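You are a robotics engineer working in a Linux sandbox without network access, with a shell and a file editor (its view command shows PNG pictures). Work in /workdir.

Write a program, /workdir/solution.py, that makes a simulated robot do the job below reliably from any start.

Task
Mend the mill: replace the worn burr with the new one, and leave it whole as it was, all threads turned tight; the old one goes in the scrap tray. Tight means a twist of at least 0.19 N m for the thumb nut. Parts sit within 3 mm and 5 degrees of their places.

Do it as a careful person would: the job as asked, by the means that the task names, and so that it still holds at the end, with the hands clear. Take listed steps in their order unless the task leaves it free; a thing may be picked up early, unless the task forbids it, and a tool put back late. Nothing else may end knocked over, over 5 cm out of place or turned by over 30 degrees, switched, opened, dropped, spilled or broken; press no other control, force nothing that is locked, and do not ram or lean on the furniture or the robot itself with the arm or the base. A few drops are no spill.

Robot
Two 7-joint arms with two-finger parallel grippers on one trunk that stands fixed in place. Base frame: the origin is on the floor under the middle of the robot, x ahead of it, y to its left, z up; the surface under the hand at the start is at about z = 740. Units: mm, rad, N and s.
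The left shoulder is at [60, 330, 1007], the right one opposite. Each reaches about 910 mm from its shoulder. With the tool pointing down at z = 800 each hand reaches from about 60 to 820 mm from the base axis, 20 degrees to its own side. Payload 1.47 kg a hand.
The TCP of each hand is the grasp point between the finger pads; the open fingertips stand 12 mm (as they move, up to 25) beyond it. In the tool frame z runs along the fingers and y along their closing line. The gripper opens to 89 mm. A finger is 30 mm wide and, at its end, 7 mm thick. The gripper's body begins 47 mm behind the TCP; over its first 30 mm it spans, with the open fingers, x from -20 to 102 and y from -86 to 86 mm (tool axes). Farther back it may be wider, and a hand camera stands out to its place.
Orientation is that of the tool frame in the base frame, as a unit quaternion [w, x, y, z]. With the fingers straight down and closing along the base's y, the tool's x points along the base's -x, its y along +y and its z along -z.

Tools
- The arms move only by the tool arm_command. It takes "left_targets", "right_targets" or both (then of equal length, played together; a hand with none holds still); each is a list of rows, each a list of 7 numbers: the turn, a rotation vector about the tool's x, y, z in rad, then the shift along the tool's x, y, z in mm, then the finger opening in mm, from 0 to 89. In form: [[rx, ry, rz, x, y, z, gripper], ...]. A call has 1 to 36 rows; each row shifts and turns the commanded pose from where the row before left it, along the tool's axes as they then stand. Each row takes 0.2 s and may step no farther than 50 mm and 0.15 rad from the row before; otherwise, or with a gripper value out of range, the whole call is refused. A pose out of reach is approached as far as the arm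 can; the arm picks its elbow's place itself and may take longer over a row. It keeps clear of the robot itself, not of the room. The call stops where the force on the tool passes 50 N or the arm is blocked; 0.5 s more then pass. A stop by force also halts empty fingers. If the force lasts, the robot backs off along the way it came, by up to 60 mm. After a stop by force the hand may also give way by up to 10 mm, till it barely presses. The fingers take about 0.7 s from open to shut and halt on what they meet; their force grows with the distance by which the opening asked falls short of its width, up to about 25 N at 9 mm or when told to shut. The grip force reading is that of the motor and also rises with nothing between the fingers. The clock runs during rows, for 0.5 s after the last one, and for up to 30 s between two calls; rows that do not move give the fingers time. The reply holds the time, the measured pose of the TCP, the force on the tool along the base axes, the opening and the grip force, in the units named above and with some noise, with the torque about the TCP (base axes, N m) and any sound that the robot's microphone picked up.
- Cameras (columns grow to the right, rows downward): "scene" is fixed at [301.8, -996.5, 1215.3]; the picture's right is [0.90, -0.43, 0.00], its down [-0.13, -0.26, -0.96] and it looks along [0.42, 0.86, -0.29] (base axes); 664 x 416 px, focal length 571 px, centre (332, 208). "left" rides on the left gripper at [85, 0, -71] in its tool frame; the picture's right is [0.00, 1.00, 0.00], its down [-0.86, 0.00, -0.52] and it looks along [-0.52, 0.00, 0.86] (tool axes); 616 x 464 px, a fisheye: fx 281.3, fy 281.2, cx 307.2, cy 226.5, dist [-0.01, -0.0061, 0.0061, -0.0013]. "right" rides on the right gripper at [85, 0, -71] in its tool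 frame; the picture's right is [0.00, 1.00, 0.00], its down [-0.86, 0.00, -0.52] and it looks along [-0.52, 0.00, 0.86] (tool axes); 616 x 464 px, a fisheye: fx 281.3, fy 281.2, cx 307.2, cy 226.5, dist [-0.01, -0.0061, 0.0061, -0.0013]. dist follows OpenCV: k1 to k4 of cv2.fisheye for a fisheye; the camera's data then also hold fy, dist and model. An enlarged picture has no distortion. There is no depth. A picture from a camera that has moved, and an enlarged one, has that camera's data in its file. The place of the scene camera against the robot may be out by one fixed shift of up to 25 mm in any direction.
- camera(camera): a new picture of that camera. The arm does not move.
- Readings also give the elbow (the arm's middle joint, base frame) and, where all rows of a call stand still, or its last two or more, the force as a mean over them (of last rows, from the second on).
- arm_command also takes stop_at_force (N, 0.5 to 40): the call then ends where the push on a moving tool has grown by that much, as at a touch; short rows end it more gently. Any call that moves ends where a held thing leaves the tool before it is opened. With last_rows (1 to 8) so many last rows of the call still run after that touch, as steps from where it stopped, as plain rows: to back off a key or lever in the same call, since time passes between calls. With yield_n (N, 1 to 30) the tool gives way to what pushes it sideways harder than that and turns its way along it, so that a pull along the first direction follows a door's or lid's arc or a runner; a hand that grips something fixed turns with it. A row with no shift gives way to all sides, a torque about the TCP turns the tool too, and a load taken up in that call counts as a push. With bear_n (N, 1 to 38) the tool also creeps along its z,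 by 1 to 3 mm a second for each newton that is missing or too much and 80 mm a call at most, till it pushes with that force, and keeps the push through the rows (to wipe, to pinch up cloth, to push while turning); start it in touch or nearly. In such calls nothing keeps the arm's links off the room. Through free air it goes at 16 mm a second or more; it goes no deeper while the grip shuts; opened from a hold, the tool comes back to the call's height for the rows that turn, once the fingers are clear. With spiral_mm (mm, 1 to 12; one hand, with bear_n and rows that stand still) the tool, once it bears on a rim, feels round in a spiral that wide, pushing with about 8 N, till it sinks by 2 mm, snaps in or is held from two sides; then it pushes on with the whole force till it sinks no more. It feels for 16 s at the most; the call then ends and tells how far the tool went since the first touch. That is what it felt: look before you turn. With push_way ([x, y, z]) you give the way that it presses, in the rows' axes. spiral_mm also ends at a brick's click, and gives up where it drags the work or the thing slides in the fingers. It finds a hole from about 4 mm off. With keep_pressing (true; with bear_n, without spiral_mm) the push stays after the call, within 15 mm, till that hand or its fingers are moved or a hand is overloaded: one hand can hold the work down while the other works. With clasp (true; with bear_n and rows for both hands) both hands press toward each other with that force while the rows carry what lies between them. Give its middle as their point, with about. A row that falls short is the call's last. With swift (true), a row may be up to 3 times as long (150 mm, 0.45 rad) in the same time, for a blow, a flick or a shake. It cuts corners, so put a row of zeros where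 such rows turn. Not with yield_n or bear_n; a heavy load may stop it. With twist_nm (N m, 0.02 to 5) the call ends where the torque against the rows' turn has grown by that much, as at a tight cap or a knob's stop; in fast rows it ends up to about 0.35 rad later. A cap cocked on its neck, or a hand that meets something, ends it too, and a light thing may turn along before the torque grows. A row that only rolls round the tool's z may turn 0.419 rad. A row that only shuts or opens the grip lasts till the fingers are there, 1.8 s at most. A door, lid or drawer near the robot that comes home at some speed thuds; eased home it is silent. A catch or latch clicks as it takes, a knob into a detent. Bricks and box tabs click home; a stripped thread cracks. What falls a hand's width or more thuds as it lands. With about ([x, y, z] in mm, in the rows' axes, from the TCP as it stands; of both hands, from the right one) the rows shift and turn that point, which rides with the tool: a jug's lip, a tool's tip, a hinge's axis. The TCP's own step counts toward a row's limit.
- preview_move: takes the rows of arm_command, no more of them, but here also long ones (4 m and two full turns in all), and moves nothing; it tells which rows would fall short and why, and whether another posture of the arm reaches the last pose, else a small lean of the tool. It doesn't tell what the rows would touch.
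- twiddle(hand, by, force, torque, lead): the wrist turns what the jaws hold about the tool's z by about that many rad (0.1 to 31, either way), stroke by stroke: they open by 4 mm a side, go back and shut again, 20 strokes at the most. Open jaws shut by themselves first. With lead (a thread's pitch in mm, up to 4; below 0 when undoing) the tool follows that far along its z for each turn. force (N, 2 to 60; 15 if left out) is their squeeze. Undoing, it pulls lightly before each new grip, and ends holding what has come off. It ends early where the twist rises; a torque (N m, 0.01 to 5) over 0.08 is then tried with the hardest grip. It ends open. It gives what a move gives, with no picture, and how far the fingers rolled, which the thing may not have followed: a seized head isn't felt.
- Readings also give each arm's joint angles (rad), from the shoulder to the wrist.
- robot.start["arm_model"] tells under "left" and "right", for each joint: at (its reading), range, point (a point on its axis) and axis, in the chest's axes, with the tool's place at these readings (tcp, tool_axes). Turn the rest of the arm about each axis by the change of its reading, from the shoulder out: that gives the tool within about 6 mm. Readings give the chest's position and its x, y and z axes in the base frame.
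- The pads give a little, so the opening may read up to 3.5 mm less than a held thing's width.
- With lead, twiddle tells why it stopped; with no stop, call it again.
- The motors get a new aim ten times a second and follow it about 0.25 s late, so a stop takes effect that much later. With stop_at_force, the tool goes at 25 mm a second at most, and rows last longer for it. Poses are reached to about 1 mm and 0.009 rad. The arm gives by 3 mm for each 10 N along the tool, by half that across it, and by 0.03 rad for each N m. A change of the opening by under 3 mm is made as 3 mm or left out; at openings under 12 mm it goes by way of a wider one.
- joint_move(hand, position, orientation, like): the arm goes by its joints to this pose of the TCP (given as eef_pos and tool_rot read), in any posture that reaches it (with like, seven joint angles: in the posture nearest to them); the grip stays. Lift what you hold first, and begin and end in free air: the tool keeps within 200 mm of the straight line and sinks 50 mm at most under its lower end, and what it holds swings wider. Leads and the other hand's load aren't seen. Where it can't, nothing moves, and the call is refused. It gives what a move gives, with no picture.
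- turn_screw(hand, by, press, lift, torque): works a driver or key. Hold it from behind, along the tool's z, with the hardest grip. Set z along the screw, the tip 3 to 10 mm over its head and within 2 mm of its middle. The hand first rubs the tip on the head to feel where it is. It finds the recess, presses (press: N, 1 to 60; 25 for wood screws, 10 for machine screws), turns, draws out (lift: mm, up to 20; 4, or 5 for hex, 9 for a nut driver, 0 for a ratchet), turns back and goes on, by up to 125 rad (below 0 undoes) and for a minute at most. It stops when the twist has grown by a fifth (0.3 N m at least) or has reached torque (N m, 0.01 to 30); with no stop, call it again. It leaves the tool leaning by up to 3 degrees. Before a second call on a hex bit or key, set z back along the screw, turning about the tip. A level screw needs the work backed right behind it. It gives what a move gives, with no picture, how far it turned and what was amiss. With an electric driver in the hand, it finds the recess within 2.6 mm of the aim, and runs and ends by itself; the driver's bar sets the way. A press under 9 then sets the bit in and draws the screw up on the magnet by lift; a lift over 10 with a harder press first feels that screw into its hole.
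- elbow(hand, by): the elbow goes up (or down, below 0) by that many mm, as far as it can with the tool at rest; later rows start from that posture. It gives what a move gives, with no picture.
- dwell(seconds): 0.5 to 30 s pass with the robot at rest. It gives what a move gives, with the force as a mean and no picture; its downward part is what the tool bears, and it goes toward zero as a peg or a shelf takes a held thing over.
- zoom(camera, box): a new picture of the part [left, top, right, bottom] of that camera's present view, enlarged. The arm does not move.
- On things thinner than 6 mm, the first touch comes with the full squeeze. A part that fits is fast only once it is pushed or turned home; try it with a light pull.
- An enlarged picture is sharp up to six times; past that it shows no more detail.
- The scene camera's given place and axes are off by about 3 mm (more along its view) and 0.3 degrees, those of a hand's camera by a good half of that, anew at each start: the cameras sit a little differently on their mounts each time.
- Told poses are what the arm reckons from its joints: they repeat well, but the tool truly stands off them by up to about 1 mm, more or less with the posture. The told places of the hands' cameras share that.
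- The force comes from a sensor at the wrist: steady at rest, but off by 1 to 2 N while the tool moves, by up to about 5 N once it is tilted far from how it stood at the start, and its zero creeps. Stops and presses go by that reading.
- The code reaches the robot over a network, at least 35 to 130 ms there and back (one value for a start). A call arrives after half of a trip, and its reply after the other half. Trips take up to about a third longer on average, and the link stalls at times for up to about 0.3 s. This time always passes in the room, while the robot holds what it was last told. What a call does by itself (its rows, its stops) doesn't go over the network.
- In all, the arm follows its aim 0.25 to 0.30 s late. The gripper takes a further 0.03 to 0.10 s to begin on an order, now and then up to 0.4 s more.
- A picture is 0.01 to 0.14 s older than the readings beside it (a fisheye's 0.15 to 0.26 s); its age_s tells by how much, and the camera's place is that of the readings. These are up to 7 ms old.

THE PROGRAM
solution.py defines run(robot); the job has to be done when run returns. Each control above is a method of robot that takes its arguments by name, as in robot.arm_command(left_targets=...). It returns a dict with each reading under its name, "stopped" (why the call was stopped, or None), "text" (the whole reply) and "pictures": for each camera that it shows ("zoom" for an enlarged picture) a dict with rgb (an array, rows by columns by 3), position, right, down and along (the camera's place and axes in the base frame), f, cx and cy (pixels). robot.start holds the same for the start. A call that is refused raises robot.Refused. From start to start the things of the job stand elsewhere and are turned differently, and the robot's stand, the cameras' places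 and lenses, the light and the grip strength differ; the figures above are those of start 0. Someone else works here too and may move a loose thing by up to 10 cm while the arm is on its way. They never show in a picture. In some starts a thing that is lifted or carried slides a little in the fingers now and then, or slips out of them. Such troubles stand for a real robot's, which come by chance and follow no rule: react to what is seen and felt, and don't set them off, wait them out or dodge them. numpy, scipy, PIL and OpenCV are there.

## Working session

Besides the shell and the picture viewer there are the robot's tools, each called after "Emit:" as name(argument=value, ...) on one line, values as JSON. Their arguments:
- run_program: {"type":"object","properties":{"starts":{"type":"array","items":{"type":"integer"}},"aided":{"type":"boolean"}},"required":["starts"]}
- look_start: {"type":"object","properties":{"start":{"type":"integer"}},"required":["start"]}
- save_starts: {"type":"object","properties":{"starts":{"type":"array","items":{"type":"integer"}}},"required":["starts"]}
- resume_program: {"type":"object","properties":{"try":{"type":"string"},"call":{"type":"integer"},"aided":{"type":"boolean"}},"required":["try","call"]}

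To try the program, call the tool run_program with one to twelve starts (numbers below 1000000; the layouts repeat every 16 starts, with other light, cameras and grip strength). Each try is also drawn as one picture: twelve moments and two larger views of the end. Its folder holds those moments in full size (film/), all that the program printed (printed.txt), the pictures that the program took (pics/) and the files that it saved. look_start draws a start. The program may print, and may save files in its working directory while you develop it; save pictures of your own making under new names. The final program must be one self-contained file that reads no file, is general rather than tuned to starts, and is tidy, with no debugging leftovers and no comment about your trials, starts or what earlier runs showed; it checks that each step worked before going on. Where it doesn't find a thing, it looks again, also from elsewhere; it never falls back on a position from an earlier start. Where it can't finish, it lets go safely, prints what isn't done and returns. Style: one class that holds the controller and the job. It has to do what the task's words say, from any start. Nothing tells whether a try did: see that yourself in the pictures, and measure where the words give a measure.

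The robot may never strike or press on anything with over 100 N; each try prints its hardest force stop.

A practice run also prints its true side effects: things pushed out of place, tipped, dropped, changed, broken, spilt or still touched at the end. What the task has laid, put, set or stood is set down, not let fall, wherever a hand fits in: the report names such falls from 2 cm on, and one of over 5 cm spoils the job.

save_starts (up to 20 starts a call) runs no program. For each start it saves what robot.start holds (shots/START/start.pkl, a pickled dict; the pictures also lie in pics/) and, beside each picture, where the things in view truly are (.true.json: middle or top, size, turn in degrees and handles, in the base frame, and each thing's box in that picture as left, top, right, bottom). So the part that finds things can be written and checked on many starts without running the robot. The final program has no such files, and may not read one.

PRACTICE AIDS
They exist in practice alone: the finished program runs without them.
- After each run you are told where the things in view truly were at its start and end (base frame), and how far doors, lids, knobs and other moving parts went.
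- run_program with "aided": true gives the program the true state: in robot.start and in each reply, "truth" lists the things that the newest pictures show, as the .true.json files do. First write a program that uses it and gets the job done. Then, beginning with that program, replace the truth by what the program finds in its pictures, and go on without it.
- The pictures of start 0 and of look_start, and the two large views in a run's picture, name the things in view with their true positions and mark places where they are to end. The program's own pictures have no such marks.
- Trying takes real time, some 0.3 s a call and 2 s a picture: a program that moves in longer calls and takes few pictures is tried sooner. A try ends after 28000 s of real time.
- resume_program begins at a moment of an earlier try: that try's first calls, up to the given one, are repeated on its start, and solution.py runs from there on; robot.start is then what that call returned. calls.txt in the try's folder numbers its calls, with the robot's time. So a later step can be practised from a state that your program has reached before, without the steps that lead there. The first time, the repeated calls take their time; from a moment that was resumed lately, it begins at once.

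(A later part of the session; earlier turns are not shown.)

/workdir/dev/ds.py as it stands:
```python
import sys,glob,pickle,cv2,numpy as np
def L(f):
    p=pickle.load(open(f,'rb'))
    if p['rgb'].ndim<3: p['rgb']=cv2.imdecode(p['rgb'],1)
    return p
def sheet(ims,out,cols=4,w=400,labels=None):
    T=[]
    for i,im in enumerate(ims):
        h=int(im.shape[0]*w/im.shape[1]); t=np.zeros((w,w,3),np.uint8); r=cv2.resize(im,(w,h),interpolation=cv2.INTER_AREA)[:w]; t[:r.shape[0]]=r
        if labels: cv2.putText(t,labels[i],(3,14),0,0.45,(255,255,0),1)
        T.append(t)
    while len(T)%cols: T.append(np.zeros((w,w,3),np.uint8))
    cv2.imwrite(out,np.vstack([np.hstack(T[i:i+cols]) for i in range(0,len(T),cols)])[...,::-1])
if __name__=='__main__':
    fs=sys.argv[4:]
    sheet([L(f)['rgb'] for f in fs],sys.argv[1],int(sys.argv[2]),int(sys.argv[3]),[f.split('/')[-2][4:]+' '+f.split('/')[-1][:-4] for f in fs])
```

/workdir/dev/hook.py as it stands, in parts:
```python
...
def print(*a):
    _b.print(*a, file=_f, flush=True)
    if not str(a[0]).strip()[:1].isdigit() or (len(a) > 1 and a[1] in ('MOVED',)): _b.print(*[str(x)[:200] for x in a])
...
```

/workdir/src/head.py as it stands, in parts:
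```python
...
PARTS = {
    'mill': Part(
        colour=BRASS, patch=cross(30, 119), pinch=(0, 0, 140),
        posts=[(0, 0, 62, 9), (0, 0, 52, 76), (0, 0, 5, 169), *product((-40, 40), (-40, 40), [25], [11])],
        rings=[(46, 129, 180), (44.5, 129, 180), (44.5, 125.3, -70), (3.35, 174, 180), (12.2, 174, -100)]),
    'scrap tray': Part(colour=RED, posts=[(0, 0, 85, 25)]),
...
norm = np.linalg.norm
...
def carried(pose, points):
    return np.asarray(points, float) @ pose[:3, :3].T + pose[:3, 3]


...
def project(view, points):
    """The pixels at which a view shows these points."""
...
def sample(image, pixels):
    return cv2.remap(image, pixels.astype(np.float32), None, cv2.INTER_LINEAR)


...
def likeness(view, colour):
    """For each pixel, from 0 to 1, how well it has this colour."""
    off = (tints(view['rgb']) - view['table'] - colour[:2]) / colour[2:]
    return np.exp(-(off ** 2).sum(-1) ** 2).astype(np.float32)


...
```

Emit:
run_program(starts=[3,4,5,6,7,8,10,11,12,13,14,15], aided=true)

```text
start 3: the program ran to its end; ended at 1089 s after 624 calls; force stops 0; side effects: none; picture: runs/038_start3/film.png
truly, at the start (base frame, mm): new burr middle [534.0, -170.0, 763.0], turned 54.0 degrees; brass hopper middle [630.0, -60.0, 839.0], turned -90.0 degrees; mill crank middle [630.0, -103.0, 902.0], turned -90.0 degrees; thumb nut middle [630.0, -60.0, 905.0], turned -90.0 degrees; worn burr middle [630.0, -60.0, 828.0], turned -90.0 degrees; scrap top [622.0, 381.0, 744.0], turned -87.0 degrees
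truly, at the end (base frame, mm): new burr middle [500.0, -176.0, 763.0], turned -125.0 degrees; brass hopper middle [426.0, 74.0, 770.0], turned -91.0 degrees; mill crank middle [626.0, -293.0, 759.0], turned -90.0 degrees; thumb nut middle [466.0, -68.0, 751.0], turned -46.0 degrees; worn burr middle [351.0, -76.0, 763.0], turned -139.0 degrees; scrap top [622.0, 381.0, 744.0], turned -87.0 degrees; scrap tray middle [622.0, 381.0, 752.0], turned -87.0 degrees; leaflet middle [865.0, -378.0, 873.0], turned -97.0 degrees
DROPPED new burr [605.0, -162.0, 763.0] 4.0 0 mill [629.8 -59.4]
DROPPED worn burr [564.0, 40.0, 757.0] -106.0 107 mill [629.8 -59.4]
 304.8 MOVED thumb nut [476.0, -51.0, 748.0] -> [467. -66. 751.] -49.0 47
DROPPED new burr [495.0, 50.0, 757.0] 75.0 107 mill [629.8 -59.4]
 334.2 MOVED new burr [496.0, 50.0, 757.0] -> [506.  45. 757.] 75.0 107
 337.1 MOVED worn burr [561.0, 42.0, 758.0] -> [572.  91. 758.] -108.0 105
 390.1 MOVED worn burr [434.0, -196.0, 769.0] -> [ 438. -210.  757.] -150.0 107
Trying again: the worn burr does not stand upright yet.
 443.2 MOVED worn burr [430.0, -189.0, 772.0] -> [ 423. -171.  763.] 167.0 0
DROPPED worn burr [639.0, -127.0, 761.0] 146.0 96 mill [629.8 -59.4]
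 786.3 MOVED new burr [456.0, -247.0, 768.0] -> [ 459. -263.  757.] 1.0 107
Trying again: the new burr does not stand upright yet.
 842.1 MOVED new burr [447.0, -213.0, 772.0] -> [ 447. -215.  763.] -130.0 0
DROPPED new burr [445.0, 7.0, 763.0] -105.0 0 mill [629.8 -59.4]
 959.9 MOVED worn burr [647.0, -125.0, 761.0] -> [ 658. -172.  764.] 156.0 96
1021.8 MOVED worn burr [334.0, -58.0, 764.0] -> [328. -51. 757.] -139.0 107
Trying again: the worn burr does not stand upright yet.
1074.4 MOVED worn burr [340.0, -63.0, 772.0] -> [351. -76. 763.] -139.0 0
All done.

start 4: the program ran to its end; ended at 1344 s after 750 calls; force stops 0; side effects: ml worn on the floor; picture: runs/038_start4/film.png
truly, at the start (base frame, mm): new burr middle [667.0, -224.0, 763.0], turned 15.0 degrees; brass hopper middle [630.0, -10.0, 839.0], turned -90.0 degrees; mill crank middle [630.0, -53.0, 902.0], turned -90.0 degrees; thumb nut middle [630.0, -10.0, 905.0], turned -90.0 degrees; worn burr middle [630.0, -10.0, 828.0], turned -90.0 degrees; scrap top [562.0, 375.0, 744.0], turned -68.0 degrees
truly, at the end (base frame, mm): new burr middle [590.0, -93.0, 767.0], turned -5.0 degrees; brass hopper middle [422.0, 130.0, 770.0], turned -91.0 degrees; mill crank middle [475.0, -142.0, 759.0], turned -91.0 degrees; scrap top [562.0, 375.0, 744.0], turned -68.0 degrees; scrap tray middle [562.0, 375.0, 752.0], turned -68.0 degrees; leaflet middle [873.0, -258.0, 873.0], turned -96.0 degrees
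DROPPED new burr [691.0, 87.0, 757.0] 5.0 107 mill [630.8 -10.7]
DROPPED worn burr [511.0, -63.0, 757.0] 116.0 107 mill [630.8 -10.7]
 314.3 MOVED new burr [691.0, 88.0, 757.0] -> [716. 132. 761.] 6.0 107
Trying again: the new burr is not in the fingers.
 599.1 MOVED new burr [339.0, -61.0, 772.0] -> [351. -51. 763.] 56.0 0
DROPPED new burr [590.0, -93.0, 767.0] -5.0 11 mill [630.8 -10.7]
 714.3 MOVED worn burr [332.0, -42.0, 769.0] -> [321. -57. 757.] -34.0 107
Trying again: the worn burr does not stand upright yet.
 778.5 MOVED worn burr [333.0, -32.0, 764.0] -> [328. -27. 757.] -124.0 107
Trying again: the worn burr does not stand upright yet.
 833.5 MOVED worn burr [334.0, -33.0, 768.0] -> [321. -23. 757.] -121.0 107
Trying again: the worn burr does not stand upright yet.
 884.6 MOVED worn burr [332.0, -31.0, 764.0] -> [328. -26. 757.] -123.0 107
Trying again: the worn burr does not stand upright yet.
 948.5 MOVED worn burr [338.0, -38.0, 772.0] -> [348. -48. 763.] -172.0 0
Trying again: the worn burr is not in the fingers.
1017.6 MOVED worn burr [383.0, -19.0, 763.0] -> [302. -43. 763.] -141.0 0
Trying again: the worn burr is not where it was.
Trying again: the worn burr is not in the fingers.
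1109.9 MOVED worn burr [333.0, -33.0, 768.0] -> [323. -20. 757.] -96.0 107
Trying again: the worn burr does not stand upright yet.
Trying again: the worn burr is not in the fingers.
FAILED the worn burr is nowhere to be seen

start 5: the program ran to its end; ended at 1057 s after 579 calls; force stops 0; side effects: none; picture: runs/038_start5/film.png
truly, at the start (base frame, mm): new burr middle [749.0, -268.0, 763.0], turned 0.0 degrees; brass hopper middle [630.0, -60.0, 839.0], turned -90.0 degrees; mill crank middle [630.0, -103.0, 902.0], turned -90.0 degrees; thumb nut middle [630.0, -60.0, 905.0], turned -90.0 degrees; worn burr middle [630.0, -60.0, 828.0], turned -90.0 degrees; scrap top [596.0, 277.0, 744.0], turned -113.0 degrees
truly, at the end (base frame, mm): new burr middle [370.0, 77.0, 763.0], turned -128.0 degrees; brass hopper middle [599.0, -303.0, 770.0], turned -90.0 degrees; mill crank middle [475.0, -195.0, 759.0], turned -90.0 degrees; thumb nut middle [472.0, -48.0, 748.0], turned -55.0 degrees; worn burr middle [511.0, 89.0, 763.0], turned 8.0 degrees; scrap top [596.0, 277.0, 744.0], turned -113.0 degrees; scrap tray middle [596.0, 277.0, 752.0], turned -113.0 degrees
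Trying again: the new burr is not in the fingers.
 247.6 MOVED new burr [496.0, -67.0, 764.0] -> [505. -59. 757.] -6.0 107
 322.7 MOVED new burr [508.0, -58.0, 757.0] -> [ 533. -101.  761.] -7.0 107
 380.8 MOVED new burr [407.0, 114.0, 764.0] -> [402. 119. 757.] 61.0 107
Trying again: the new burr does not stand upright yet.
 443.6 MOVED new burr [339.0, 82.0, 772.0] -> [349.  74. 763.] 19.0 0
DROPPED new burr [536.0, -14.0, 763.0] -124.0 0 mill [630.1 -57.8]
DROPPED worn burr [716.0, -142.0, 763.0] -29.0 0 mill [630.1 -57.8]
Trying again: the new burr is not in the fingers.
 553.5 MOVED new burr [540.0, 3.0, 762.0] -> [516.   4. 757.] -39.0 107
 604.1 MOVED new burr [365.0, 82.0, 772.0] -> [367.  80. 763.] 123.0 0
DROPPED new burr [583.0, 33.0, 763.0] 87.0 0 mill [630.1 -57.8]
DROPPED worn burr [578.0, 127.0, 757.0] -102.0 107 mill [630.1 -57.8]
DROPPED new burr [567.0, 81.0, 757.0] -158.0 107 mill [630.1 -57.8]
Trying again: the fingers touched something on their way to the new burr.
Trying again: the fingers touched something on their way to the new burr.
Trying again: the fingers touched something on their way to the new burr.
 928.4 MOVED new burr [564.0, 82.0, 757.0] -> [521. 107. 761.] -155.0 107
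 981.3 MOVED new burr [366.0, 81.0, 772.0] -> [370.  77. 763.] -128.0 0
1039.6 MOVED worn burr [511.0, 90.0, 772.0] -> [511.  89. 763.] 8.0 0
All done.

start 6: the program ran to its end; ended at 2099 s after 1209 calls; force stops 0; side effects: none; picture: runs/038_start6/film.png
truly, at the start (base frame, mm): new burr middle [443.0, -148.0, 763.0], turned -129.0 degrees; brass hopper middle [630.0, -60.0, 839.0], turned -90.0 degrees; mill crank middle [630.0, -103.0, 902.0], turned -90.0 degrees; thumb nut middle [630.0, -60.0, 905.0], turned -90.0 degrees; worn burr middle [630.0, -60.0, 828.0], turned -90.0 degrees; scrap top [628.0, 373.0, 744.0], turned -125.0 degrees
truly, at the end (base frame, mm): new burr middle [505.0, 84.0, 757.0], turned 162.0 degrees; brass hopper middle [449.0, 127.0, 770.0], turned -90.0 degrees; mill crank middle [599.0, -291.0, 759.0], turned -90.0 degrees; thumb nut middle [475.0, -24.0, 748.0], turned -70.0 degrees; worn burr middle [471.0, -297.0, 763.0], turned 92.0 degrees; scrap top [628.0, 373.0, 744.0], turned -125.0 degrees; scrap tray middle [628.0, 373.0, 752.0], turned -125.0 degrees; leaflet middle [827.0, -311.0, 873.0], turned -84.0 degrees
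DROPPED new burr [527.0, 9.0, 757.0] 164.0 107 mill [630.3 -61.4]
DROPPED worn burr [501.0, -104.0, 757.0] -64.0 107 mill [630.3 -61.4]
 349.3 MOVED worn burr [502.0, -105.0, 757.0] -> [ 502. -105.  772.] -64.0 107
 352.7 MOVED worn burr [502.0, -105.0, 772.0] -> [ 502. -106.  795.] -64.0 107
 355.1 MOVED worn burr [502.0, -106.0, 795.0] -> [ 478. -135.  757.] -6.0 107
Trying again: the new burr is not in the fingers.
 400.2 MOVED worn burr [477.0, -135.0, 757.0] -> [ 477. -136.  772.] -6.0 107
 403.4 MOVED worn burr [477.0, -136.0, 772.0] -> [ 477. -136.  809.] -6.0 107
 406.2 MOVED worn burr [477.0, -136.0, 809.0] -> [ 420. -163.  797.] 53.0 36
 414.1 MOVED worn burr [420.0, -161.0, 796.0] -> [ 420. -161.  772.] 54.0 35
 415.2 MOVED worn burr [420.0, -161.0, 772.0] -> [ 424. -170.  763.] 59.0 0
 471.7 MOVED new burr [527.0, 9.0, 757.0] -> [541.  57. 760.] 165.0 107
 521.3 MOVED worn burr [424.0, -170.0, 763.0] -> [ 418. -194.  763.] 72.0 0
Trying again: something is in the way under the new burr.
 549.5 MOVED new burr [454.0, -410.0, 772.0] -> [ 449. -422.  763.] 93.0 0
DROPPED new burr [505.0, 84.0, 757.0] 162.0 107 mill [630.3 -61.4]
Trying again: the worn burr is not in the fingers.
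DROPPED worn burr [445.0, -263.0, 757.0] 156.0 107 mill [630.3 -61.4]
 897.3 MOVED worn burr [445.0, -262.0, 757.0] -> [ 445. -262.  771.] 153.0 107
 900.3 MOVED worn burr [445.0, -262.0, 771.0] -> [ 445. -263.  808.] 153.0 107
 902.2 MOVED worn burr [445.0, -263.0, 808.0] -> [ 471. -297.  763.] 92.0 0
Trying again: the new burr is not in the fingers.
Trying again: the new burr is not where it was.
Trying again: the new burr is not where it was.
FAILED the new burr is nowhere to be seen

start 7: the program ran to its end; ended at 2176 s after 1250 calls; force stops 0; side effects: none; picture: runs/038_start7/film.png
truly, at the start (base frame, mm): new burr middle [607.0, -302.0, 763.0], turned -10.0 degrees; brass hopper middle [630.0, -110.0, 839.0], turned -90.0 degrees; mill crank middle [630.0, -153.0, 902.0], turned -90.0 degrees; thumb nut middle [630.0, -110.0, 905.0], turned -90.0 degrees; worn burr middle [630.0, -110.0, 828.0], turned -90.0 degrees; scrap top [619.0, 211.0, 744.0], turned -101.0 degrees
truly, at the end (base frame, mm): new burr middle [471.0, -279.0, 759.0], turned 144.0 degrees; brass hopper middle [424.0, 23.0, 770.0], turned -91.0 degrees; mill crank middle [454.0, -265.0, 759.0], turned -100.0 degrees; thumb nut middle [425.0, -104.0, 748.0], turned 140.0 degrees; worn burr middle [668.0, 75.0, 763.0], turned -178.0 degrees; scrap top [623.0, 225.0, 744.0], turned -97.0 degrees; scrap tray middle [623.0, 225.0, 752.0], turned -97.0 degrees; leaflet middle [862.0, -299.0, 873.0], turned -92.0 degrees
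Trying again: the thumb nut is not in the fingers.
 129.1 MOVED thumb nut [497.0, -127.0, 781.0] -> [ 548. -178.  752.] 39.0 90
 166.3 MOVED thumb nut [550.0, -180.0, 752.0] -> [ 515. -216.  755.] 29.0 90
DROPPED new burr [702.0, -48.0, 768.0] 1.0 16 mill [ 630.8 -109. ]
DROPPED worn burr [571.0, -223.0, 763.0] -83.0 0 mill [ 630.8 -109. ]
Trying again: the new burr is not in the fingers.
 419.7 MOVED new burr [589.0, 54.0, 768.0] -> [619. 130. 763.] 28.0 0
 419.7 MOVED scrap [619.0, 211.0, 744.0] -> [623. 223. 744.] -97.0 None
 419.7 MOVED scrap tray [619.0, 211.0, 752.0] -> [623. 223. 752.] -97.0 0
Trying again: the new burr is not in the fingers.
DROPPED new burr [701.0, 57.0, 763.0] -13.0 0 mill [ 630.8 -109. ]
DROPPED worn burr [688.0, 25.0, 757.0] -57.0 107 mill [ 630.8 -109. ]
DROPPED new burr [511.0, -129.0, 757.0] 148.0 107 mill [ 630.8 -109. ]
 782.7 MOVED new burr [409.0, 223.0, 768.0] -> [412. 240. 757.] -154.0 107
Trying again: the new burr does not stand upright yet.
 832.2 MOVED mill crank [474.0, -243.0, 759.0] -> [ 454. -265.  759.] -100.0 0
Trying again: the new burr is not in the fingers.
1135.0 MOVED worn burr [686.0, 21.0, 763.0] -> [685.  72. 764.] -107.0 89
1136.0 MOVED worn burr [685.0, 72.0, 764.0] -> [692.  70. 757.] -63.0 107
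1182.8 MOVED worn burr [692.0, 70.0, 757.0] -> [692.  70. 772.] -64.0 107
1186.2 MOVED worn burr [692.0, 70.0, 772.0] -> [668.  75. 763.] -178.0 0
Trying again: the new burr is not in the fingers.
1299.4 MOVED leaflet [833.0, -307.0, 873.0] -> [ 862. -299.  873.] -92.0 0
Trying again: the right hand fell short of its aim.
Trying again: the new burr is not where it was.
Trying again: the new burr is not where it was.
FAILED the new burr is nowhere to be seen

start 8: the program ran to its end; ended at 1190 s after 720 calls; force stops 0; side effects: none; picture: runs/038_start8/film.png
truly, at the start (base frame, mm): new burr middle [591.0, -83.0, 763.0], turned 66.0 degrees; brass hopper middle [630.0, 40.0, 839.0], turned -90.0 degrees; mill crank middle [630.0, -3.0, 902.0], turned -90.0 degrees; thumb nut middle [630.0, 40.0, 905.0], turned -90.0 degrees; worn burr middle [630.0, 40.0, 828.0], turned -90.0 degrees; scrap top [431.0, 402.0, 744.0], turned -85.0 degrees
truly, at the end (base frame, mm): new burr middle [626.0, -175.0, 763.0], turned 63.0 degrees; brass hopper middle [400.0, 175.0, 770.0], turned -90.0 degrees; mill crank middle [477.0, -91.0, 759.0], turned -89.0 degrees; thumb nut middle [474.0, 89.0, 748.0], turned -76.0 degrees; worn burr middle [626.0, -37.0, 760.0], turned 77.0 degrees; scrap top [431.0, 402.0, 744.0], turned -85.0 degrees; scrap tray middle [431.0, 402.0, 752.0], turned -85.0 degrees; leaflet middle [856.0, -214.0, 873.0], turned -76.0 degrees
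DROPPED new burr [658.0, -94.0, 757.0] -60.0 107 mill [628.9  39.9]
 273.6 MOVED thumb nut [476.0, 49.0, 748.0] -> [474.  89. 748.] -76.0 0
DROPPED worn burr [461.0, 42.0, 763.0] -100.0 0 mill [628.9  39.9]
Trying again: the new burr has swung round in the fingers.
 352.8 MOVED new burr [600.0, -245.0, 790.0] -> [ 586. -309.  757.] -158.0 107
Setting down: the new burr is not where it was put.
DROPPED new burr [554.0, 154.0, 757.0] -95.0 107 mill [628.9  39.9]
DROPPED worn burr [626.0, -37.0, 760.0] 77.0 119 mill [628.9  39.9]
 846.1 MOVED new burr [605.0, -248.0, 764.0] -> [ 606. -255.  757.] -158.0 107
Trying again: the new burr does not stand upright yet.
 905.2 MOVED new burr [603.0, -265.0, 772.0] -> [ 603. -261.  763.] 152.0 0
DROPPED new burr [494.0, 31.0, 763.0] 64.0 0 mill [628.9  39.9]
FAILED the worn burr is nowhere to be seen

start 10: the program ran to its end; ended at 1185 s after 1106 calls; force stops 0; side effects: none; picture: runs/038_start10/film.png
truly, at the start (base frame, mm): new burr middle [582.0, -264.0, 763.0], turned -148.0 degrees; brass hopper middle [630.0, -10.0, 839.0], turned -90.0 degrees; mill crank middle [630.0, -53.0, 902.0], turned -90.0 degrees; thumb nut middle [630.0, -10.0, 905.0], turned -90.0 degrees; worn burr middle [630.0, -10.0, 828.0], turned -90.0 degrees; scrap top [573.0, 317.0, 744.0], turned -138.0 degrees; scrap tray middle [573.0, 317.0, 752.0], turned -138.0 degrees
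truly, at the end (base frame, mm): new burr middle [782.0, -103.0, 757.0], turned -1.0 degrees; brass hopper middle [425.0, 124.0, 770.0], turned -95.0 degrees; mill crank middle [475.0, -169.0, 759.0], turned -90.0 degrees; thumb nut middle [423.0, -24.0, 748.0], turned 146.0 degrees; worn burr middle [703.0, -52.0, 768.0], turned 127.0 degrees; scrap top [573.0, 317.0, 744.0], turned -138.0 degrees; scrap tray middle [573.0, 317.0, 752.0], turned -138.0 degrees; leaflet middle [892.0, -369.0, 873.0], turned -103.0 degrees
Trying again: the thumb nut is not in the fingers.
 128.0 MOVED thumb nut [482.0, 174.0, 750.0] -> [469. 185. 752.] -129.0 90
Trying again: the new burr is not in the fingers.
DROPPED new burr [809.0, -49.0, 763.0] 88.0 0 mill [630.5  -8.6]
DROPPED worn burr [488.0, -54.0, 763.0] -161.0 0 mill [630.5  -8.6]
DROPPED new burr [782.0, -103.0, 757.0] -1.0 107 mill [630.5  -8.6]
DROPPED worn burr [703.0, -52.0, 768.0] 127.0 16 mill [630.5  -8.6]
Trying again: the right hand fell short of its aim.
Trying again: the right hand fell short of its aim.
Trying again: the right hand fell short of its aim.
Trying again: the right hand fell short of its aim.
Trying again: the right hand fell short of its aim.
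Trying again: the right hand fell short of its aim.
Trying again: the right hand fell short of its aim.
Trying again: the right hand fell short of its aim.
Trying again: the right hand fell short of its aim.
Trying again: the right hand fell short of its aim.
Trying again: the right hand fell short of its aim.
Trying again: the right hand fell short of its aim.
Trying again: the right hand fell short of its aim.
Trying again: the right hand fell short of its aim.
Trying again: the right hand fell short of its aim.
FAILED the new burr could not be moved

start 11: the program ran to its end; ended at 512 s after 337 calls; force stops 0; side effects: none; picture: runs/038_start11/film.png
truly, at the start (base frame, mm): new burr middle [630.0, -239.0, 763.0], turned -140.0 degrees; brass hopper middle [680.0, -110.0, 839.0], turned -90.0 degrees; mill crank middle [680.0, -153.0, 902.0], turned -90.0 degrees; thumb nut middle [680.0, -110.0, 905.0], turned -90.0 degrees; worn burr middle [680.0, -110.0, 828.0], turned -90.0 degrees; scrap top [603.0, 367.0, 744.0], turned -120.0 degrees
truly, at the end (base frame, mm): new burr middle [595.0, -99.0, 763.0], turned 18.0 degrees; brass hopper middle [476.0, 26.0, 770.0], turned -89.0 degrees; mill crank middle [527.0, -242.0, 759.0], turned -90.0 degrees; thumb nut middle [515.0, -102.0, 748.0], turned -20.0 degrees; worn burr middle [555.0, -119.0, 757.0], turned -25.0 degrees; scrap top [603.0, 367.0, 744.0], turned -120.0 degrees; scrap tray middle [603.0, 367.0, 752.0], turned -120.0 degrees
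DROPPED new burr [716.0, -227.0, 757.0] -94.0 107 mill [ 678.3 -109.8]
DROPPED worn burr [561.0, -117.0, 757.0] -34.0 107 mill [ 678.3 -109.8]
 324.6 MOVED new burr [678.0, -383.0, 772.0] -> [ 676. -402.  763.] 30.0 0
 369.6 MOVED thumb nut [524.0, -100.0, 748.0] -> [ 515. -102.  748.] -20.0 0
DROPPED new burr [595.0, -99.0, 763.0] 18.0 0 mill [ 678.3 -109.8]
FAILED the worn burr is nowhere to be seen

start 12: the program ran to its end; ended at 1743 s after 1025 calls; force stops 0; side effects: ml worn was dropped, not set down; picture: runs/038_start12/film.png
truly, at the start (base frame, mm): new burr middle [662.0, -217.0, 763.0], turned 18.0 degrees; brass hopper middle [630.0, -110.0, 839.0], turned -90.0 degrees; mill crank middle [630.0, -153.0, 902.0], turned -90.0 degrees; thumb nut middle [630.0, -110.0, 905.0], turned -90.0 degrees; worn burr middle [630.0, -110.0, 828.0], turned -90.0 degrees; scrap top [413.0, 194.0, 744.0], turned -128.0 degrees; scrap tray middle [413.0, 194.0, 752.0], turned -128.0 degrees
truly, at the end (base frame, mm): new burr middle [512.0, -253.0, 757.0], turned 2.0 degrees; brass hopper middle [625.0, -351.0, 770.0], turned -90.0 degrees; mill crank middle [475.0, -243.0, 759.0], turned -89.0 degrees; thumb nut middle [476.0, -102.0, 748.0], turned -26.0 degrees; worn burr middle [540.0, -50.0, 757.0], turned -144.0 degrees; scrap top [413.0, 194.0, 744.0], turned -128.0 degrees; scrap tray middle [413.0, 194.0, 752.0], turned -128.0 degrees
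DROPPED new burr [546.0, -51.0, 767.0] -155.0 11 mill [ 629.7 -108.9]
DROPPED worn burr [544.0, 21.0, 763.0] 3.0 0 mill [ 629.7 -108.9]
Trying again: the new burr is not where it was.
Trying again: the new burr is not where it was.
Trying again: the new burr is not where it was.
Trying again: the new burr is not where it was.
DROPPED new burr [512.0, -253.0, 757.0] 2.0 107 mill [ 629.7 -108.9]
DROPPED worn burr [540.0, -50.0, 757.0] -144.0 107 mill [ 629.7 -108.9]
FAILED the new burr is nowhere to be seen

start 13: the program ran to its end; ended at 1193 s after 610 calls; force stops 0; side effects: none; picture: runs/038_start13/film.png
truly, at the start (base frame, mm): new burr middle [627.0, -311.0, 763.0], turned 70.0 degrees; brass hopper middle [680.0, -110.0, 839.0], turned -90.0 degrees; mill crank middle [680.0, -153.0, 902.0], turned -90.0 degrees; thumb nut middle [680.0, -110.0, 905.0], turned -90.0 degrees; worn burr middle [680.0, -110.0, 828.0], turned -90.0 degrees; scrap top [696.0, 260.0, 744.0], turned -138.0 degrees
truly, at the end (base frame, mm): new burr middle [676.0, -371.0, 763.0], turned 68.0 degrees; brass hopper middle [474.0, 26.0, 770.0], turned -89.0 degrees; mill crank middle [525.0, -241.0, 759.0], turned -90.0 degrees; thumb nut middle [521.0, -101.0, 751.0], turned -14.0 degrees; worn burr middle [393.0, -111.0, 763.0], turned 68.0 degrees; scrap top [696.0, 260.0, 744.0], turned -138.0 degrees; scrap tray middle [696.0, 260.0, 752.0], turned -138.0 degrees
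DROPPED new burr [600.0, -104.0, 757.0] 157.0 107 mill [ 680.5 -111.3]
DROPPED worn burr [645.0, -4.0, 757.0] -171.0 107 mill [ 680.5 -111.3]
 338.5 MOVED new burr [598.0, -103.0, 757.0] -> [563. -67. 760.] 155.0 107
Trying again: the fingers touched something on their way to the new burr.
 421.1 MOVED new burr [562.0, -68.0, 757.0] -> [574. -20. 759.] 154.0 107
 479.7 MOVED new burr [674.0, -370.0, 768.0] -> [ 673. -387.  757.] 133.0 107
Trying again: the new burr does not stand upright yet.
 539.2 MOVED new burr [677.0, -360.0, 772.0] -> [ 677. -361.  763.] 69.0 0
DROPPED new burr [716.0, -175.0, 761.0] 162.0 96 mill [ 680.5 -111.3]
 622.3 MOVED worn burr [645.0, -2.0, 763.0] -> [658.  46. 765.] -118.0 89
 623.6 MOVED worn burr [658.0, 46.0, 765.0] -> [664.  44. 757.] -162.0 107
 685.3 MOVED worn burr [389.0, -133.0, 773.0] -> [ 404. -122.  763.] -162.0 0
DROPPED worn burr [551.0, -30.0, 757.0] -32.0 107 mill [ 680.5 -111.3]
 786.0 MOVED new burr [722.0, -172.0, 761.0] -> [ 708. -221.  763.] 173.0 96
 852.9 MOVED new burr [674.0, -371.0, 764.0] -> [ 674. -379.  757.] -2.0 107
Trying again: the new burr does not stand upright yet.
 913.2 MOVED new burr [676.0, -360.0, 772.0] -> [ 675. -366.  763.] 176.0 0
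DROPPED new burr [590.0, -225.0, 757.0] 70.0 107 mill [ 680.5 -111.3]
1018.5 MOVED new burr [675.0, -371.0, 768.0] -> [ 673. -387.  757.] 133.0 107
Trying again: the new burr does not stand upright yet.
1080.0 MOVED new burr [677.0, -361.0, 772.0] -> [ 676. -371.  763.] 68.0 0
1127.3 MOVED worn burr [556.0, -28.0, 757.0] -> [591.   7. 760.] -22.0 108
1177.7 MOVED worn burr [394.0, -112.0, 772.0] -> [ 393. -111.  763.] 68.0 0
All done.

start 14: the program ran to its end; ended at 737 s after 434 calls; force stops 0; side effects: none; picture: runs/038_start14/film.png
truly, at the start (base frame, mm): new burr middle [641.0, -121.0, 763.0], turned 180.0 degrees; brass hopper middle [630.0, 40.0, 839.0], turned -90.0 degrees; mill crank middle [630.0, -3.0, 902.0], turned -90.0 degrees; thumb nut middle [630.0, 40.0, 905.0], turned -90.0 degrees; worn burr middle [630.0, 40.0, 828.0], turned -90.0 degrees; scrap top [485.0, 496.0, 744.0], turned -73.0 degrees
truly, at the end (base frame, mm): new burr middle [522.0, 141.0, 763.0], turned 62.0 degrees; brass hopper middle [400.0, 176.0, 770.0], turned -93.0 degrees; mill crank middle [484.0, -89.0, 759.0], turned -99.0 degrees; thumb nut middle [472.0, 104.0, 748.0], turned -7.0 degrees; worn burr middle [598.0, -61.0, 763.0], turned 162.0 degrees; scrap top [485.0, 496.0, 744.0], turned -73.0 degrees; scrap tray middle [485.0, 496.0, 752.0], turned -73.0 degrees
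DROPPED new burr [617.0, -44.0, 757.0] 82.0 107 mill [629.7  39.6]
DROPPED worn burr [502.0, 159.0, 763.0] -158.0 0 mill [629.7  39.6]
 314.6 MOVED new burr [614.0, -46.0, 763.0] -> [628. -94. 765.] 90.0 89
Trying again: the new burr has swung round in the fingers.
 387.4 MOVED new burr [577.0, -269.0, 792.0] -> [ 578. -297.  757.] -8.0 107
Setting down: the new burr does not stand upright yet.
 437.4 MOVED new burr [577.0, -289.0, 772.0] -> [ 576. -268.  763.] 40.0 0
Trying again: the new burr is not in the fingers.
 513.2 MOVED new burr [558.0, -102.0, 763.0] -> [ 522. -165.  763.] -2.0 0
Trying again: the new burr is not in the fingers.
DROPPED new burr [539.0, 125.0, 763.0] -34.0 0 mill [629.7  39.6]
DROPPED worn burr [598.0, -61.0, 763.0] 162.0 0 mill [629.7  39.6]
DROPPED new burr [529.0, 216.0, 757.0] 150.0 107 mill [629.7  39.6]
Trying again: the new burr has swung round in the fingers.
Setting down: something is in the way under the new burr.
Setting down: something is in the way under the new burr.
 709.2 MOVED thumb nut [476.0, 49.0, 748.0] -> [472. 104. 748.] -7.0 0
Setting down: the left hand was stopped on its way.
Trying again: the left hand was stopped on its way.
Trying again: the left hand was stopped on its way.
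Trying again: the left hand was stopped on its way.
Trying again: the left hand was stopped on its way.
Trying again: the left hand was stopped on its way.
Trying again: the left hand was stopped on its way.
Trying again: the left hand was stopped on its way.
Trying again: the left hand was stopped on its way.
Trying again: the left hand was stopped on its way.
Trying again: the left hand was stopped on its way.
Trying again: the left hand was stopped on its way.
Trying again: the left hand was stopped on its way.
Trying again: the left hand was stopped on its way.
Trying again: the left hand was stopped on its way.
FAILED the new burr could not be moved
Not home: the left hand was stopped on its way.

start 15: the program ran to its end; ended at 1618 s after 919 calls; force stops 0; side effects: none; picture: runs/038_start15/film.png
truly, at the start (base frame, mm): new burr middle [615.0, -215.0, 763.0], turned -98.0 degrees; brass hopper middle [630.0, -10.0, 839.0], turned -90.0 degrees; mill crank middle [630.0, -53.0, 902.0], turned -90.0 degrees; thumb nut middle [630.0, -10.0, 905.0], turned -90.0 degrees; worn burr middle [630.0, -10.0, 828.0], turned -90.0 degrees; scrap top [441.0, 332.0, 744.0], turned -76.0 degrees
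truly, at the end (base frame, mm): new burr middle [656.0, -260.0, 757.0], turned 20.0 degrees; brass hopper middle [427.0, 126.0, 770.0], turned -88.0 degrees; mill crank middle [477.0, -143.0, 759.0], turned -90.0 degrees; thumb nut middle [478.0, -1.0, 748.0], turned -55.0 degrees; worn burr middle [663.0, -226.0, 763.0], turned 162.0 degrees; scrap top [441.0, 332.0, 744.0], turned -76.0 degrees; scrap tray middle [441.0, 332.0, 752.0], turned -76.0 degrees
DROPPED new burr [486.0, 148.0, 757.0] 55.0 107 mill [627.7  -9.4]
DROPPED worn burr [516.0, -10.0, 763.0] -171.0 0 mill [627.7  -9.4]
Trying again: the new burr is not where it was.
Trying again: the new burr is not where it was.
 362.1 MOVED new burr [485.0, 152.0, 763.0] -> [528. 177. 765.] 14.0 90
 363.1 MOVED new burr [528.0, 177.0, 765.0] -> [530. 172. 757.] 57.0 107
DROPPED new burr [589.0, -130.0, 763.0] 92.0 0 mill [627.7  -9.4]
DROPPED worn burr [543.0, -67.0, 763.0] 148.0 0 mill [627.7  -9.4]
 546.9 MOVED worn burr [543.0, -67.0, 763.0] -> [537. -59. 763.] 153.0 0
DROPPED new burr [650.0, -225.0, 757.0] -8.0 107 mill [627.7  -9.4]
 601.5 MOVED worn burr [535.0, -59.0, 763.0] -> [535. -59. 778.] 153.0 0
 604.6 MOVED worn burr [535.0, -59.0, 778.0] -> [535. -60. 846.] 153.0 0
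 606.6 MOVED worn burr [535.0, -60.0, 846.0] -> [ 651. -176.  846.] 162.0 1
 609.7 MOVED worn burr [651.0, -176.0, 846.0] -> [ 651. -176.  789.] 162.0 1
 617.9 MOVED worn burr [652.0, -176.0, 788.0] -> [ 652. -176.  763.] 162.0 0
Trying again: the new burr is not where it was put.
Trying again: the new burr is not where it was.
Trying again: the new burr is not where it was.
Trying again: the fingers touched something on their way to the new burr.
Trying again: the new burr is not where it was.
Trying again: the fingers touched something on their way to the new burr.
Trying again: the fingers touched something on their way to the new burr.
 831.3 MOVED new burr [650.0, -225.0, 757.0] -> [ 656. -260.  757.] 20.0 107
 831.3 MOVED worn burr [650.0, -176.0, 763.0] -> [ 663. -226.  765.] 162.0 0
Trying again: the new burr is not where it was.
Trying again: the new burr is not where it was.
FAILED the new burr is nowhere to be seen
```

```bash
cd /workdir; f(){ grep -v "could_lie\|find_around" runs/038_start$1/log.txt | awk -v a=$2 -v b=$3 '{t=$1+0; if(t>0)c=t} c>=a && c<=b' | sed 's/ d \[[^]]*\] \[[^]]*\]//; s/ F \[/ F[/' | cut -c1-165; }; echo == 14; f 14 640 722; echo == 7; f 7 1275 1302; echo == 4; f 4 735 835 | grep -v " find "
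```

```text
== 14
 648.1 PLAN new burr left heading -163 lean -10 twist 0.51 rel 98
 653.9    60 find new burr span 3 score 0.56 at [512.9 213.  761.8] tilt 103 cerr [ 5.3  3.4 -0.5] tilt 107 alt 0:0.22 110:0.62
 653.9 PLAN new burr left heading -163 lean -10 twist 0.49 rel 93
 666.3 TOOK new burr l p [557.7 226.3 783.3] ln -10 tw 0.49 F[ 0.3  0.4 -1. ] T 0.02 o 21.6 q [0.1 0.5 0.  1.9 0.1 0.9 0.4]
 669.7 SLID new burr [-27.6   0.4  23.3] [-14.5  -0.3  37.5] tilt 7 [537.0, 221.0, 832.0] l p [556.9 226.6 866.5] ln -10 tw 0.49 F[ 0.   0.7 -2. ] T 0.04 o 20.8 q [0
 675.9 SLID new burr [-14.5  -0.3  37.5] [-21.7  -0.7  35.4] tilt 37 [302.0, -43.0, 830.0] l p [318.5 -30.1 865.9] ln 62 tw -1.55 F[ 0.2  1.  -1.3] T 0.13 o 20.8 q [
Trying again: the new burr has swung round in the fingers.
 679.3    61 inspect_hold new burr span 9 score 0.64 at [345.6  -8.9 821.5] tilt 97 cerr [26.3 20.4 31.9] tilt 38 alt 0:0.52 10:0.52 20:0.53 30:0.43 40:0.53 50:0.33 
 679.3 RECOVER l p [318.4 -30.2 823.3] ln 62 tw -1.55 F[ 0.   0.7 -2.2] T 0.1 o 20.8 q [ 0.4  0.5  0.1  2.1  0.9  1.3 -2.6]
 687.0 SLID new burr [-21.7  -0.7  35.4] [-22.4   0.4  27.5] tilt 0 [285.0, -80.0, 763.0] l p [296.7 -72.2 795.5] ln 63 tw -1.50 F[-0.8  1.8  8.7] T 0.02 o 20.8 q [ 
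 688.1    62 inspect_hold new burr span 9 score 0.61 at [322.2 -53.8 796.7] tilt 95 err [37.2 26.2 56.7] yaw -146.0 tilt 0
 690.3 LOWER new burr [325. -50. 740.] left 29.9 stop l p [297.9 -71.9 792.8] ln 63 tw -1.51 F[0.6 1.9 0.6] T 0.12 o 20.8 q [ 0.4  0.6  0.2  2.   0.9  1.3 -2.6]  err
Setting down: something is in the way under the new burr.
 696.4    63 inspect_hold new burr span 9 score 0.63 at [ 375.9 -227.1  792.5] tilt 95 err [39.9 22.9 52.5] yaw -151.0 tilt 0
 698.6 LOWER new burr [ 375. -225.  740.] left 28.2 stop l p [ 348.4 -243.5  792.7] ln 63 tw -1.52 F[0.9 1.2 0.7] T 0.09 o 20.8 q [ 0.6  1.1  0.3  1.1  0.8  1.4 -2.2
Setting down: something is in the way under the new burr.
 709.2 MOVED thumb nut [476.0, 49.0, 748.0] -> [472. 104. 748.] -7.0 0
Setting down: the left hand was stopped on its way.
 719.7 TEXT left hand out of reach, approached as far as the arm can: row 13 (row 13: joint 5, 7 at its end (1 is at the shoulder); short by 9.0 mm and 0.07 rad)
Trying again: the left hand was stopped on its way.
 719.7 RECOVER l p [505.6 236.4 937.5] ln 33 tw 0.03 F[0.2 1.1 1. ] T -0.09 o 40.8 q [ 0.2  0.  -0.   2.1  3.1 -0.5 -3. ]
== 7
1277.3    158 find new burr span 3 score 0.29 at [ 681.5 -149.9  740. ] tilt 0 cerr [210.5 129.1   4. ] tilt 100 alt 0:0.29 110:0.51
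1277.3    159 find new burr span 3 score 0.38 at [ 865.7 -136.5  768.7] tilt 113 cerr [373.5 140.9   0.9] tilt 100 alt 0:0.22 110:0.38
1277.3    PREVIEW no right [ 824.2 -139.7  766. ] lean -0
1277.3    PREVIEW no right [ 820.6 -140.   768.6] lean 12
1277.3    PREVIEW no right [ 824.2 -139.7  766. ] lean -0
1277.3    PREVIEW no right [ 821.3 -139.9  768.2] lean -10
1293.8    PREVIEW no left [ 824.2 -139.7  766. ] lean -0
1293.8    PREVIEW no left [ 824.2 -139.7  766. ] lean -0
1293.8    PREVIEW no left [ 821.3 -139.9  768.2] lean -10
1293.8    PREVIEW no left [ 820.6 -140.   768.6] lean 12
1294.8 PLAN new burr right heading -176 lean -0 twist -0.17 rel -113
1299.4 MOVED leaflet [833.0, -307.0, 873.0] -> [ 862. -299.  873.] -92.0 0
Trying again: the right hand fell short of its aim.
1299.4 RECOVER r p [ 754.2 -157.4  819.3] ln -0 tw -0.17 F[-1.1 -0.1 -0.8] T -0.03 o 88.9 q [ 0.4  1.2 -0.3  0.7  0.3  1.3  0.1]
== 4
 753.3 UNFOLD r p [ 519.9 -399.9 1060. ] ln 0 tw 1.72 F[ 0.3 -0.5 -0.7] T -0.02 o 51.6 q [-0.2 -0.   0.   1.8  0.   1.4 -1.7]
 753.3 PLAN worn burr right heading -136 lean -0 twist -0.04 rel -107
 765.8 TOOK worn burr r p [308.4 -71.  780.4] ln 0 tw -0.04 F[ 0.2 -0.3 -2.7] T -0.02 o 21.6 q [ 0.1  0.   0.7  2.7 -0.1  0.5  0.1]
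 772.6 SLID worn burr [21.6 -0.1  8.5] [22.5  0.3  8.5] tilt 87 [335.0, -34.0, 789.0] r p [322.6 -20.6 804.7] ln -20 tw -1.67 F[-0.2 -0.1 -1.9] T -0.01 o 21.6 q [0.1
 773.7    86 inspect_hold worn burr span 9 score 0.74 at [351.7 -50.8 787.8] tilt 88 cerr [ 0.8 -0.2 -0.3] tilt 87
 777.3 LOWER worn burr [350. -50. 740.] left -1.5 stop r p [320.6 -19.5 779.2] ln -20 tw -1.68 F[-0.2 -0.1 -2.1] T -0.01 o 21.6 q [0.1 0.2 0.7 2.5 0.4 0.5 1.2]  cerr
 778.5 MOVED worn burr [333.0, -32.0, 764.0] -> [328. -27. 757.] -124.0 107
Trying again: the worn burr does not stand upright yet.
 781.1 RECOVER r p [333.7 -32.7 830.5] ln -20 tw -1.63 F[ 0.  -0.3  0.1] T -0.01 o 52.4 q [0.  0.1 0.7 2.4 0.5 0.7 1.1]
 795.5 PLAN worn burr right heading -46 lean -0 twist 1.45 rel 107
 806.0 PLAN worn burr right heading 134 lean 12 twist -1.71 rel -94
 823.6 TOOK worn burr r p [311.5  -9.  784.3] ln 12 tw -1.70 F[ 0.6 -0.8 -3.2] T -0.04 o 22.0 q [ 0.4  0.2  0.5  2.4 -0.5  0.7  2.2]
 827.6 SLID worn burr [20.8  0.  16. ] [20.6  0.6 16.3] tilt 75 [334.0, -33.0, 794.0] r p [324.8 -22.7 816.3] ln -20 tw -1.66 F[ 0.1 -0.1 -1.9] T 0.02 o 22.0 q [0.2 
 828.6    91 inspect_hold worn burr span 9 score 0.67 at [350.8 -49.6 787.6] tilt 75 cerr [ 1.4 -0.6 -0.5] tilt 75
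 832.3 LOWER worn burr [350. -50. 740.] left -0.4 stop r p [323.7 -22.9 790.6] ln -20 tw -1.67 F[ 0.3 -0.3 -2. ] T 0.0 o 22.0 q [0.2 0.2 0.6 2.5 0.5 0.6 1.1]  cerr [
 833.5 MOVED worn burr [334.0, -33.0, 768.0] -> [321. -23. 757.] -121.0 107
```

```bash
cd /workdir; python - <<'E'
import re,numpy as np
num=lambda s:np.array([float(x) for x in re.findall(r'-?\d+\.?\d*',s)])
for s in (12,11,8,6,7,15):
    L=open(f'runs/038_start{s}/log.txt').read().split('\n'); k=max(i for i,l in enumerate(L) if 'PLAN' in l or 'DROPPED' in l and s in(12,11,8))
    if s in (6,7,15): k=max(i for i,l in enumerate(L) if 'DROPPED' in l)
    print('==',s); n=0
    for i,l in enumerate(L[k:],k):
        m=re.search(r'(\d+) find (.*) span \d+ score (\S+) at \[(.*?)\] tilt (\d+) .*? c?err \[(.*?)\] (.*)',l)
        if m and np.linalg.norm(num(m[6]))<45 and n<4: n+=1; print(m[1],m[2],m[3],m[4],m[5],'err',m[6],m[7][:50],'|',L[i+1].split('could_lie')[-1][-22:] if 'could_lie' in L[i+1] else '')
E
cd dev; python - <<'E'
from t1 import *
import random
random.seed(0); fs=[f for f in glob.glob('../runs/03[0-8]*/*_*burr.pkl')+glob.glob('../runs/035*/*_*[tkr].pkl') if 'around' not in f]; random.shuffle(fs)
TN2={'crank':'mill crank','hopper':'brass hopper'}; CEN={'crank': (43, 0, 19), 'thumb nut': (0, 0, 8.5), 'hopper': (0, 0, 30)}
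P={};W=[]
for f in fs[:2600]:
    v=pickle.load(open(f,'rb')); n=v['name']; p=v['found']
    if n not in PARTS or TN2.get(n,n) not in v['truth']: continue
    c=carried(p,CEN.get(n,(0,0,23))); good=norm(c-v['truth'][TN2.get(n,n)]['centre'])<7
    other=n=='new burr' and 'worn burr' in v['truth'] and norm(c-v['truth']['worn burr']['centre'])<8
    if not(good or other): continue
    v=L(f); t=sample(likeness(v,PARTS[n].colour),project(v,carried(p,PARTS[n].patch))[None]).mean()
    (P.setdefault(n,[]) if good else W).append(t)
for n in P: print(n,len(P[n]),np.percentile(P[n],[0,1,3,10,50]))
print('worn as new',len(W),np.percentile(W,[50,90,100]))
E
```

```text
== 12
== 11
34 worn burr 0.51 593.7 -99.3 740.  0 err 38.7 19.7  6.  tilt 107 | 593.7 -99.3] False 213
36 worn burr 0.45 593.6 -99.4 740.  0 err 38.6 19.6  6.  tilt 107 alt 0:0.45 110:0.26 | 593.6 -99.4] False 213
45 worn burr 0.45 593.5 -99.6 740.  0 err 38.5 19.4  6.  tilt 107 alt 0:0.45 110:0.53 | 593.5 -99.6] False 212
== 8
127 new burr 0.76  625.6 -174.9  740.  0 err -0.4  0.1  0.  yaw 63.0 tilt 0 | 
130 worn burr 0.62 616.9 -17.4 772.8 118 err -1.2  0.9  1.9 tilt 119 alt 0:0.21 110:0.62 | 616.9 -17.4] False 111
131 worn burr 0.64 616.9 -17.2 772.8 118 err -1.2  1.2  1.9 tilt 119 alt 0:0.17 110:0.64 | 616.9 -17.2] False 111
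134 worn burr 0.63 617.5 -17.3 772.5 118 err -0.6  1.   1.7 tilt 119 alt 0:0.20 110:0.63 | 617.5 -17.3] False 113
== 6
72 new burr 0.14 510.5  68.8 761.  102 err  24.9 -26.5  -0.9 tilt 107 alt 0:0.12 110:0.27 | 
== 7
79 new burr 0.54  491.1 -133.8  764.  106 err 1.3 1.2 0.6 tilt 107 alt 0:0.27 110:0.54 | 
80 new burr 0.45  489.7 -135.5  764.7 107 err -0.2 -0.5  0.9 tilt 107 alt 0:0.26 110:0.47 | 
82 new burr 0.45 404.9 215.5 766.3 109 err -0.6 -3.8  1.7 tilt 107 alt 0:0.17 110:0.45 | 
84 new burr 0.53 406.9 219.  763.1 105 err 1.1 0.3 0.1 tilt 107 alt 0:0.28 100:0.53 110:0.54 | 
== 15
68 new burr 0.64  660.8 -242.5  765.1 108 err -1.6  0.6  1.1 tilt 107 alt 0:0.55 110:0.64 | 
69 new burr 0.71  660.6 -241.8  763.9 106 err -1.9  1.4  0.5 tilt 107 alt 0:0.16 110:0.72 | 
75 new burr 0.64  661.1 -242.5  766.  109 err -1.2  0.4  1.6 tilt 107 alt 0:0.55 110:0.65 | 
76 new burr 0.43  661.1 -242.2  766.4 109 err -1.4  0.5  1.7 tilt 107 alt 0:0.18 110:0.43 | 
worn burr 352 [0.48 0.56 0.61 0.74 0.94]
thumb nut 67 [0.   0.02 0.07 0.44 0.96]
new burr 598 [0.38 0.74 0.78 0.9  0.98]
crank 67 [0.51 0.56 0.64 0.69 0.84]
hopper 61 [0.27 0.28 0.29 0.4  0.57]
worn as new 75 [0.   0.31 0.52]
```

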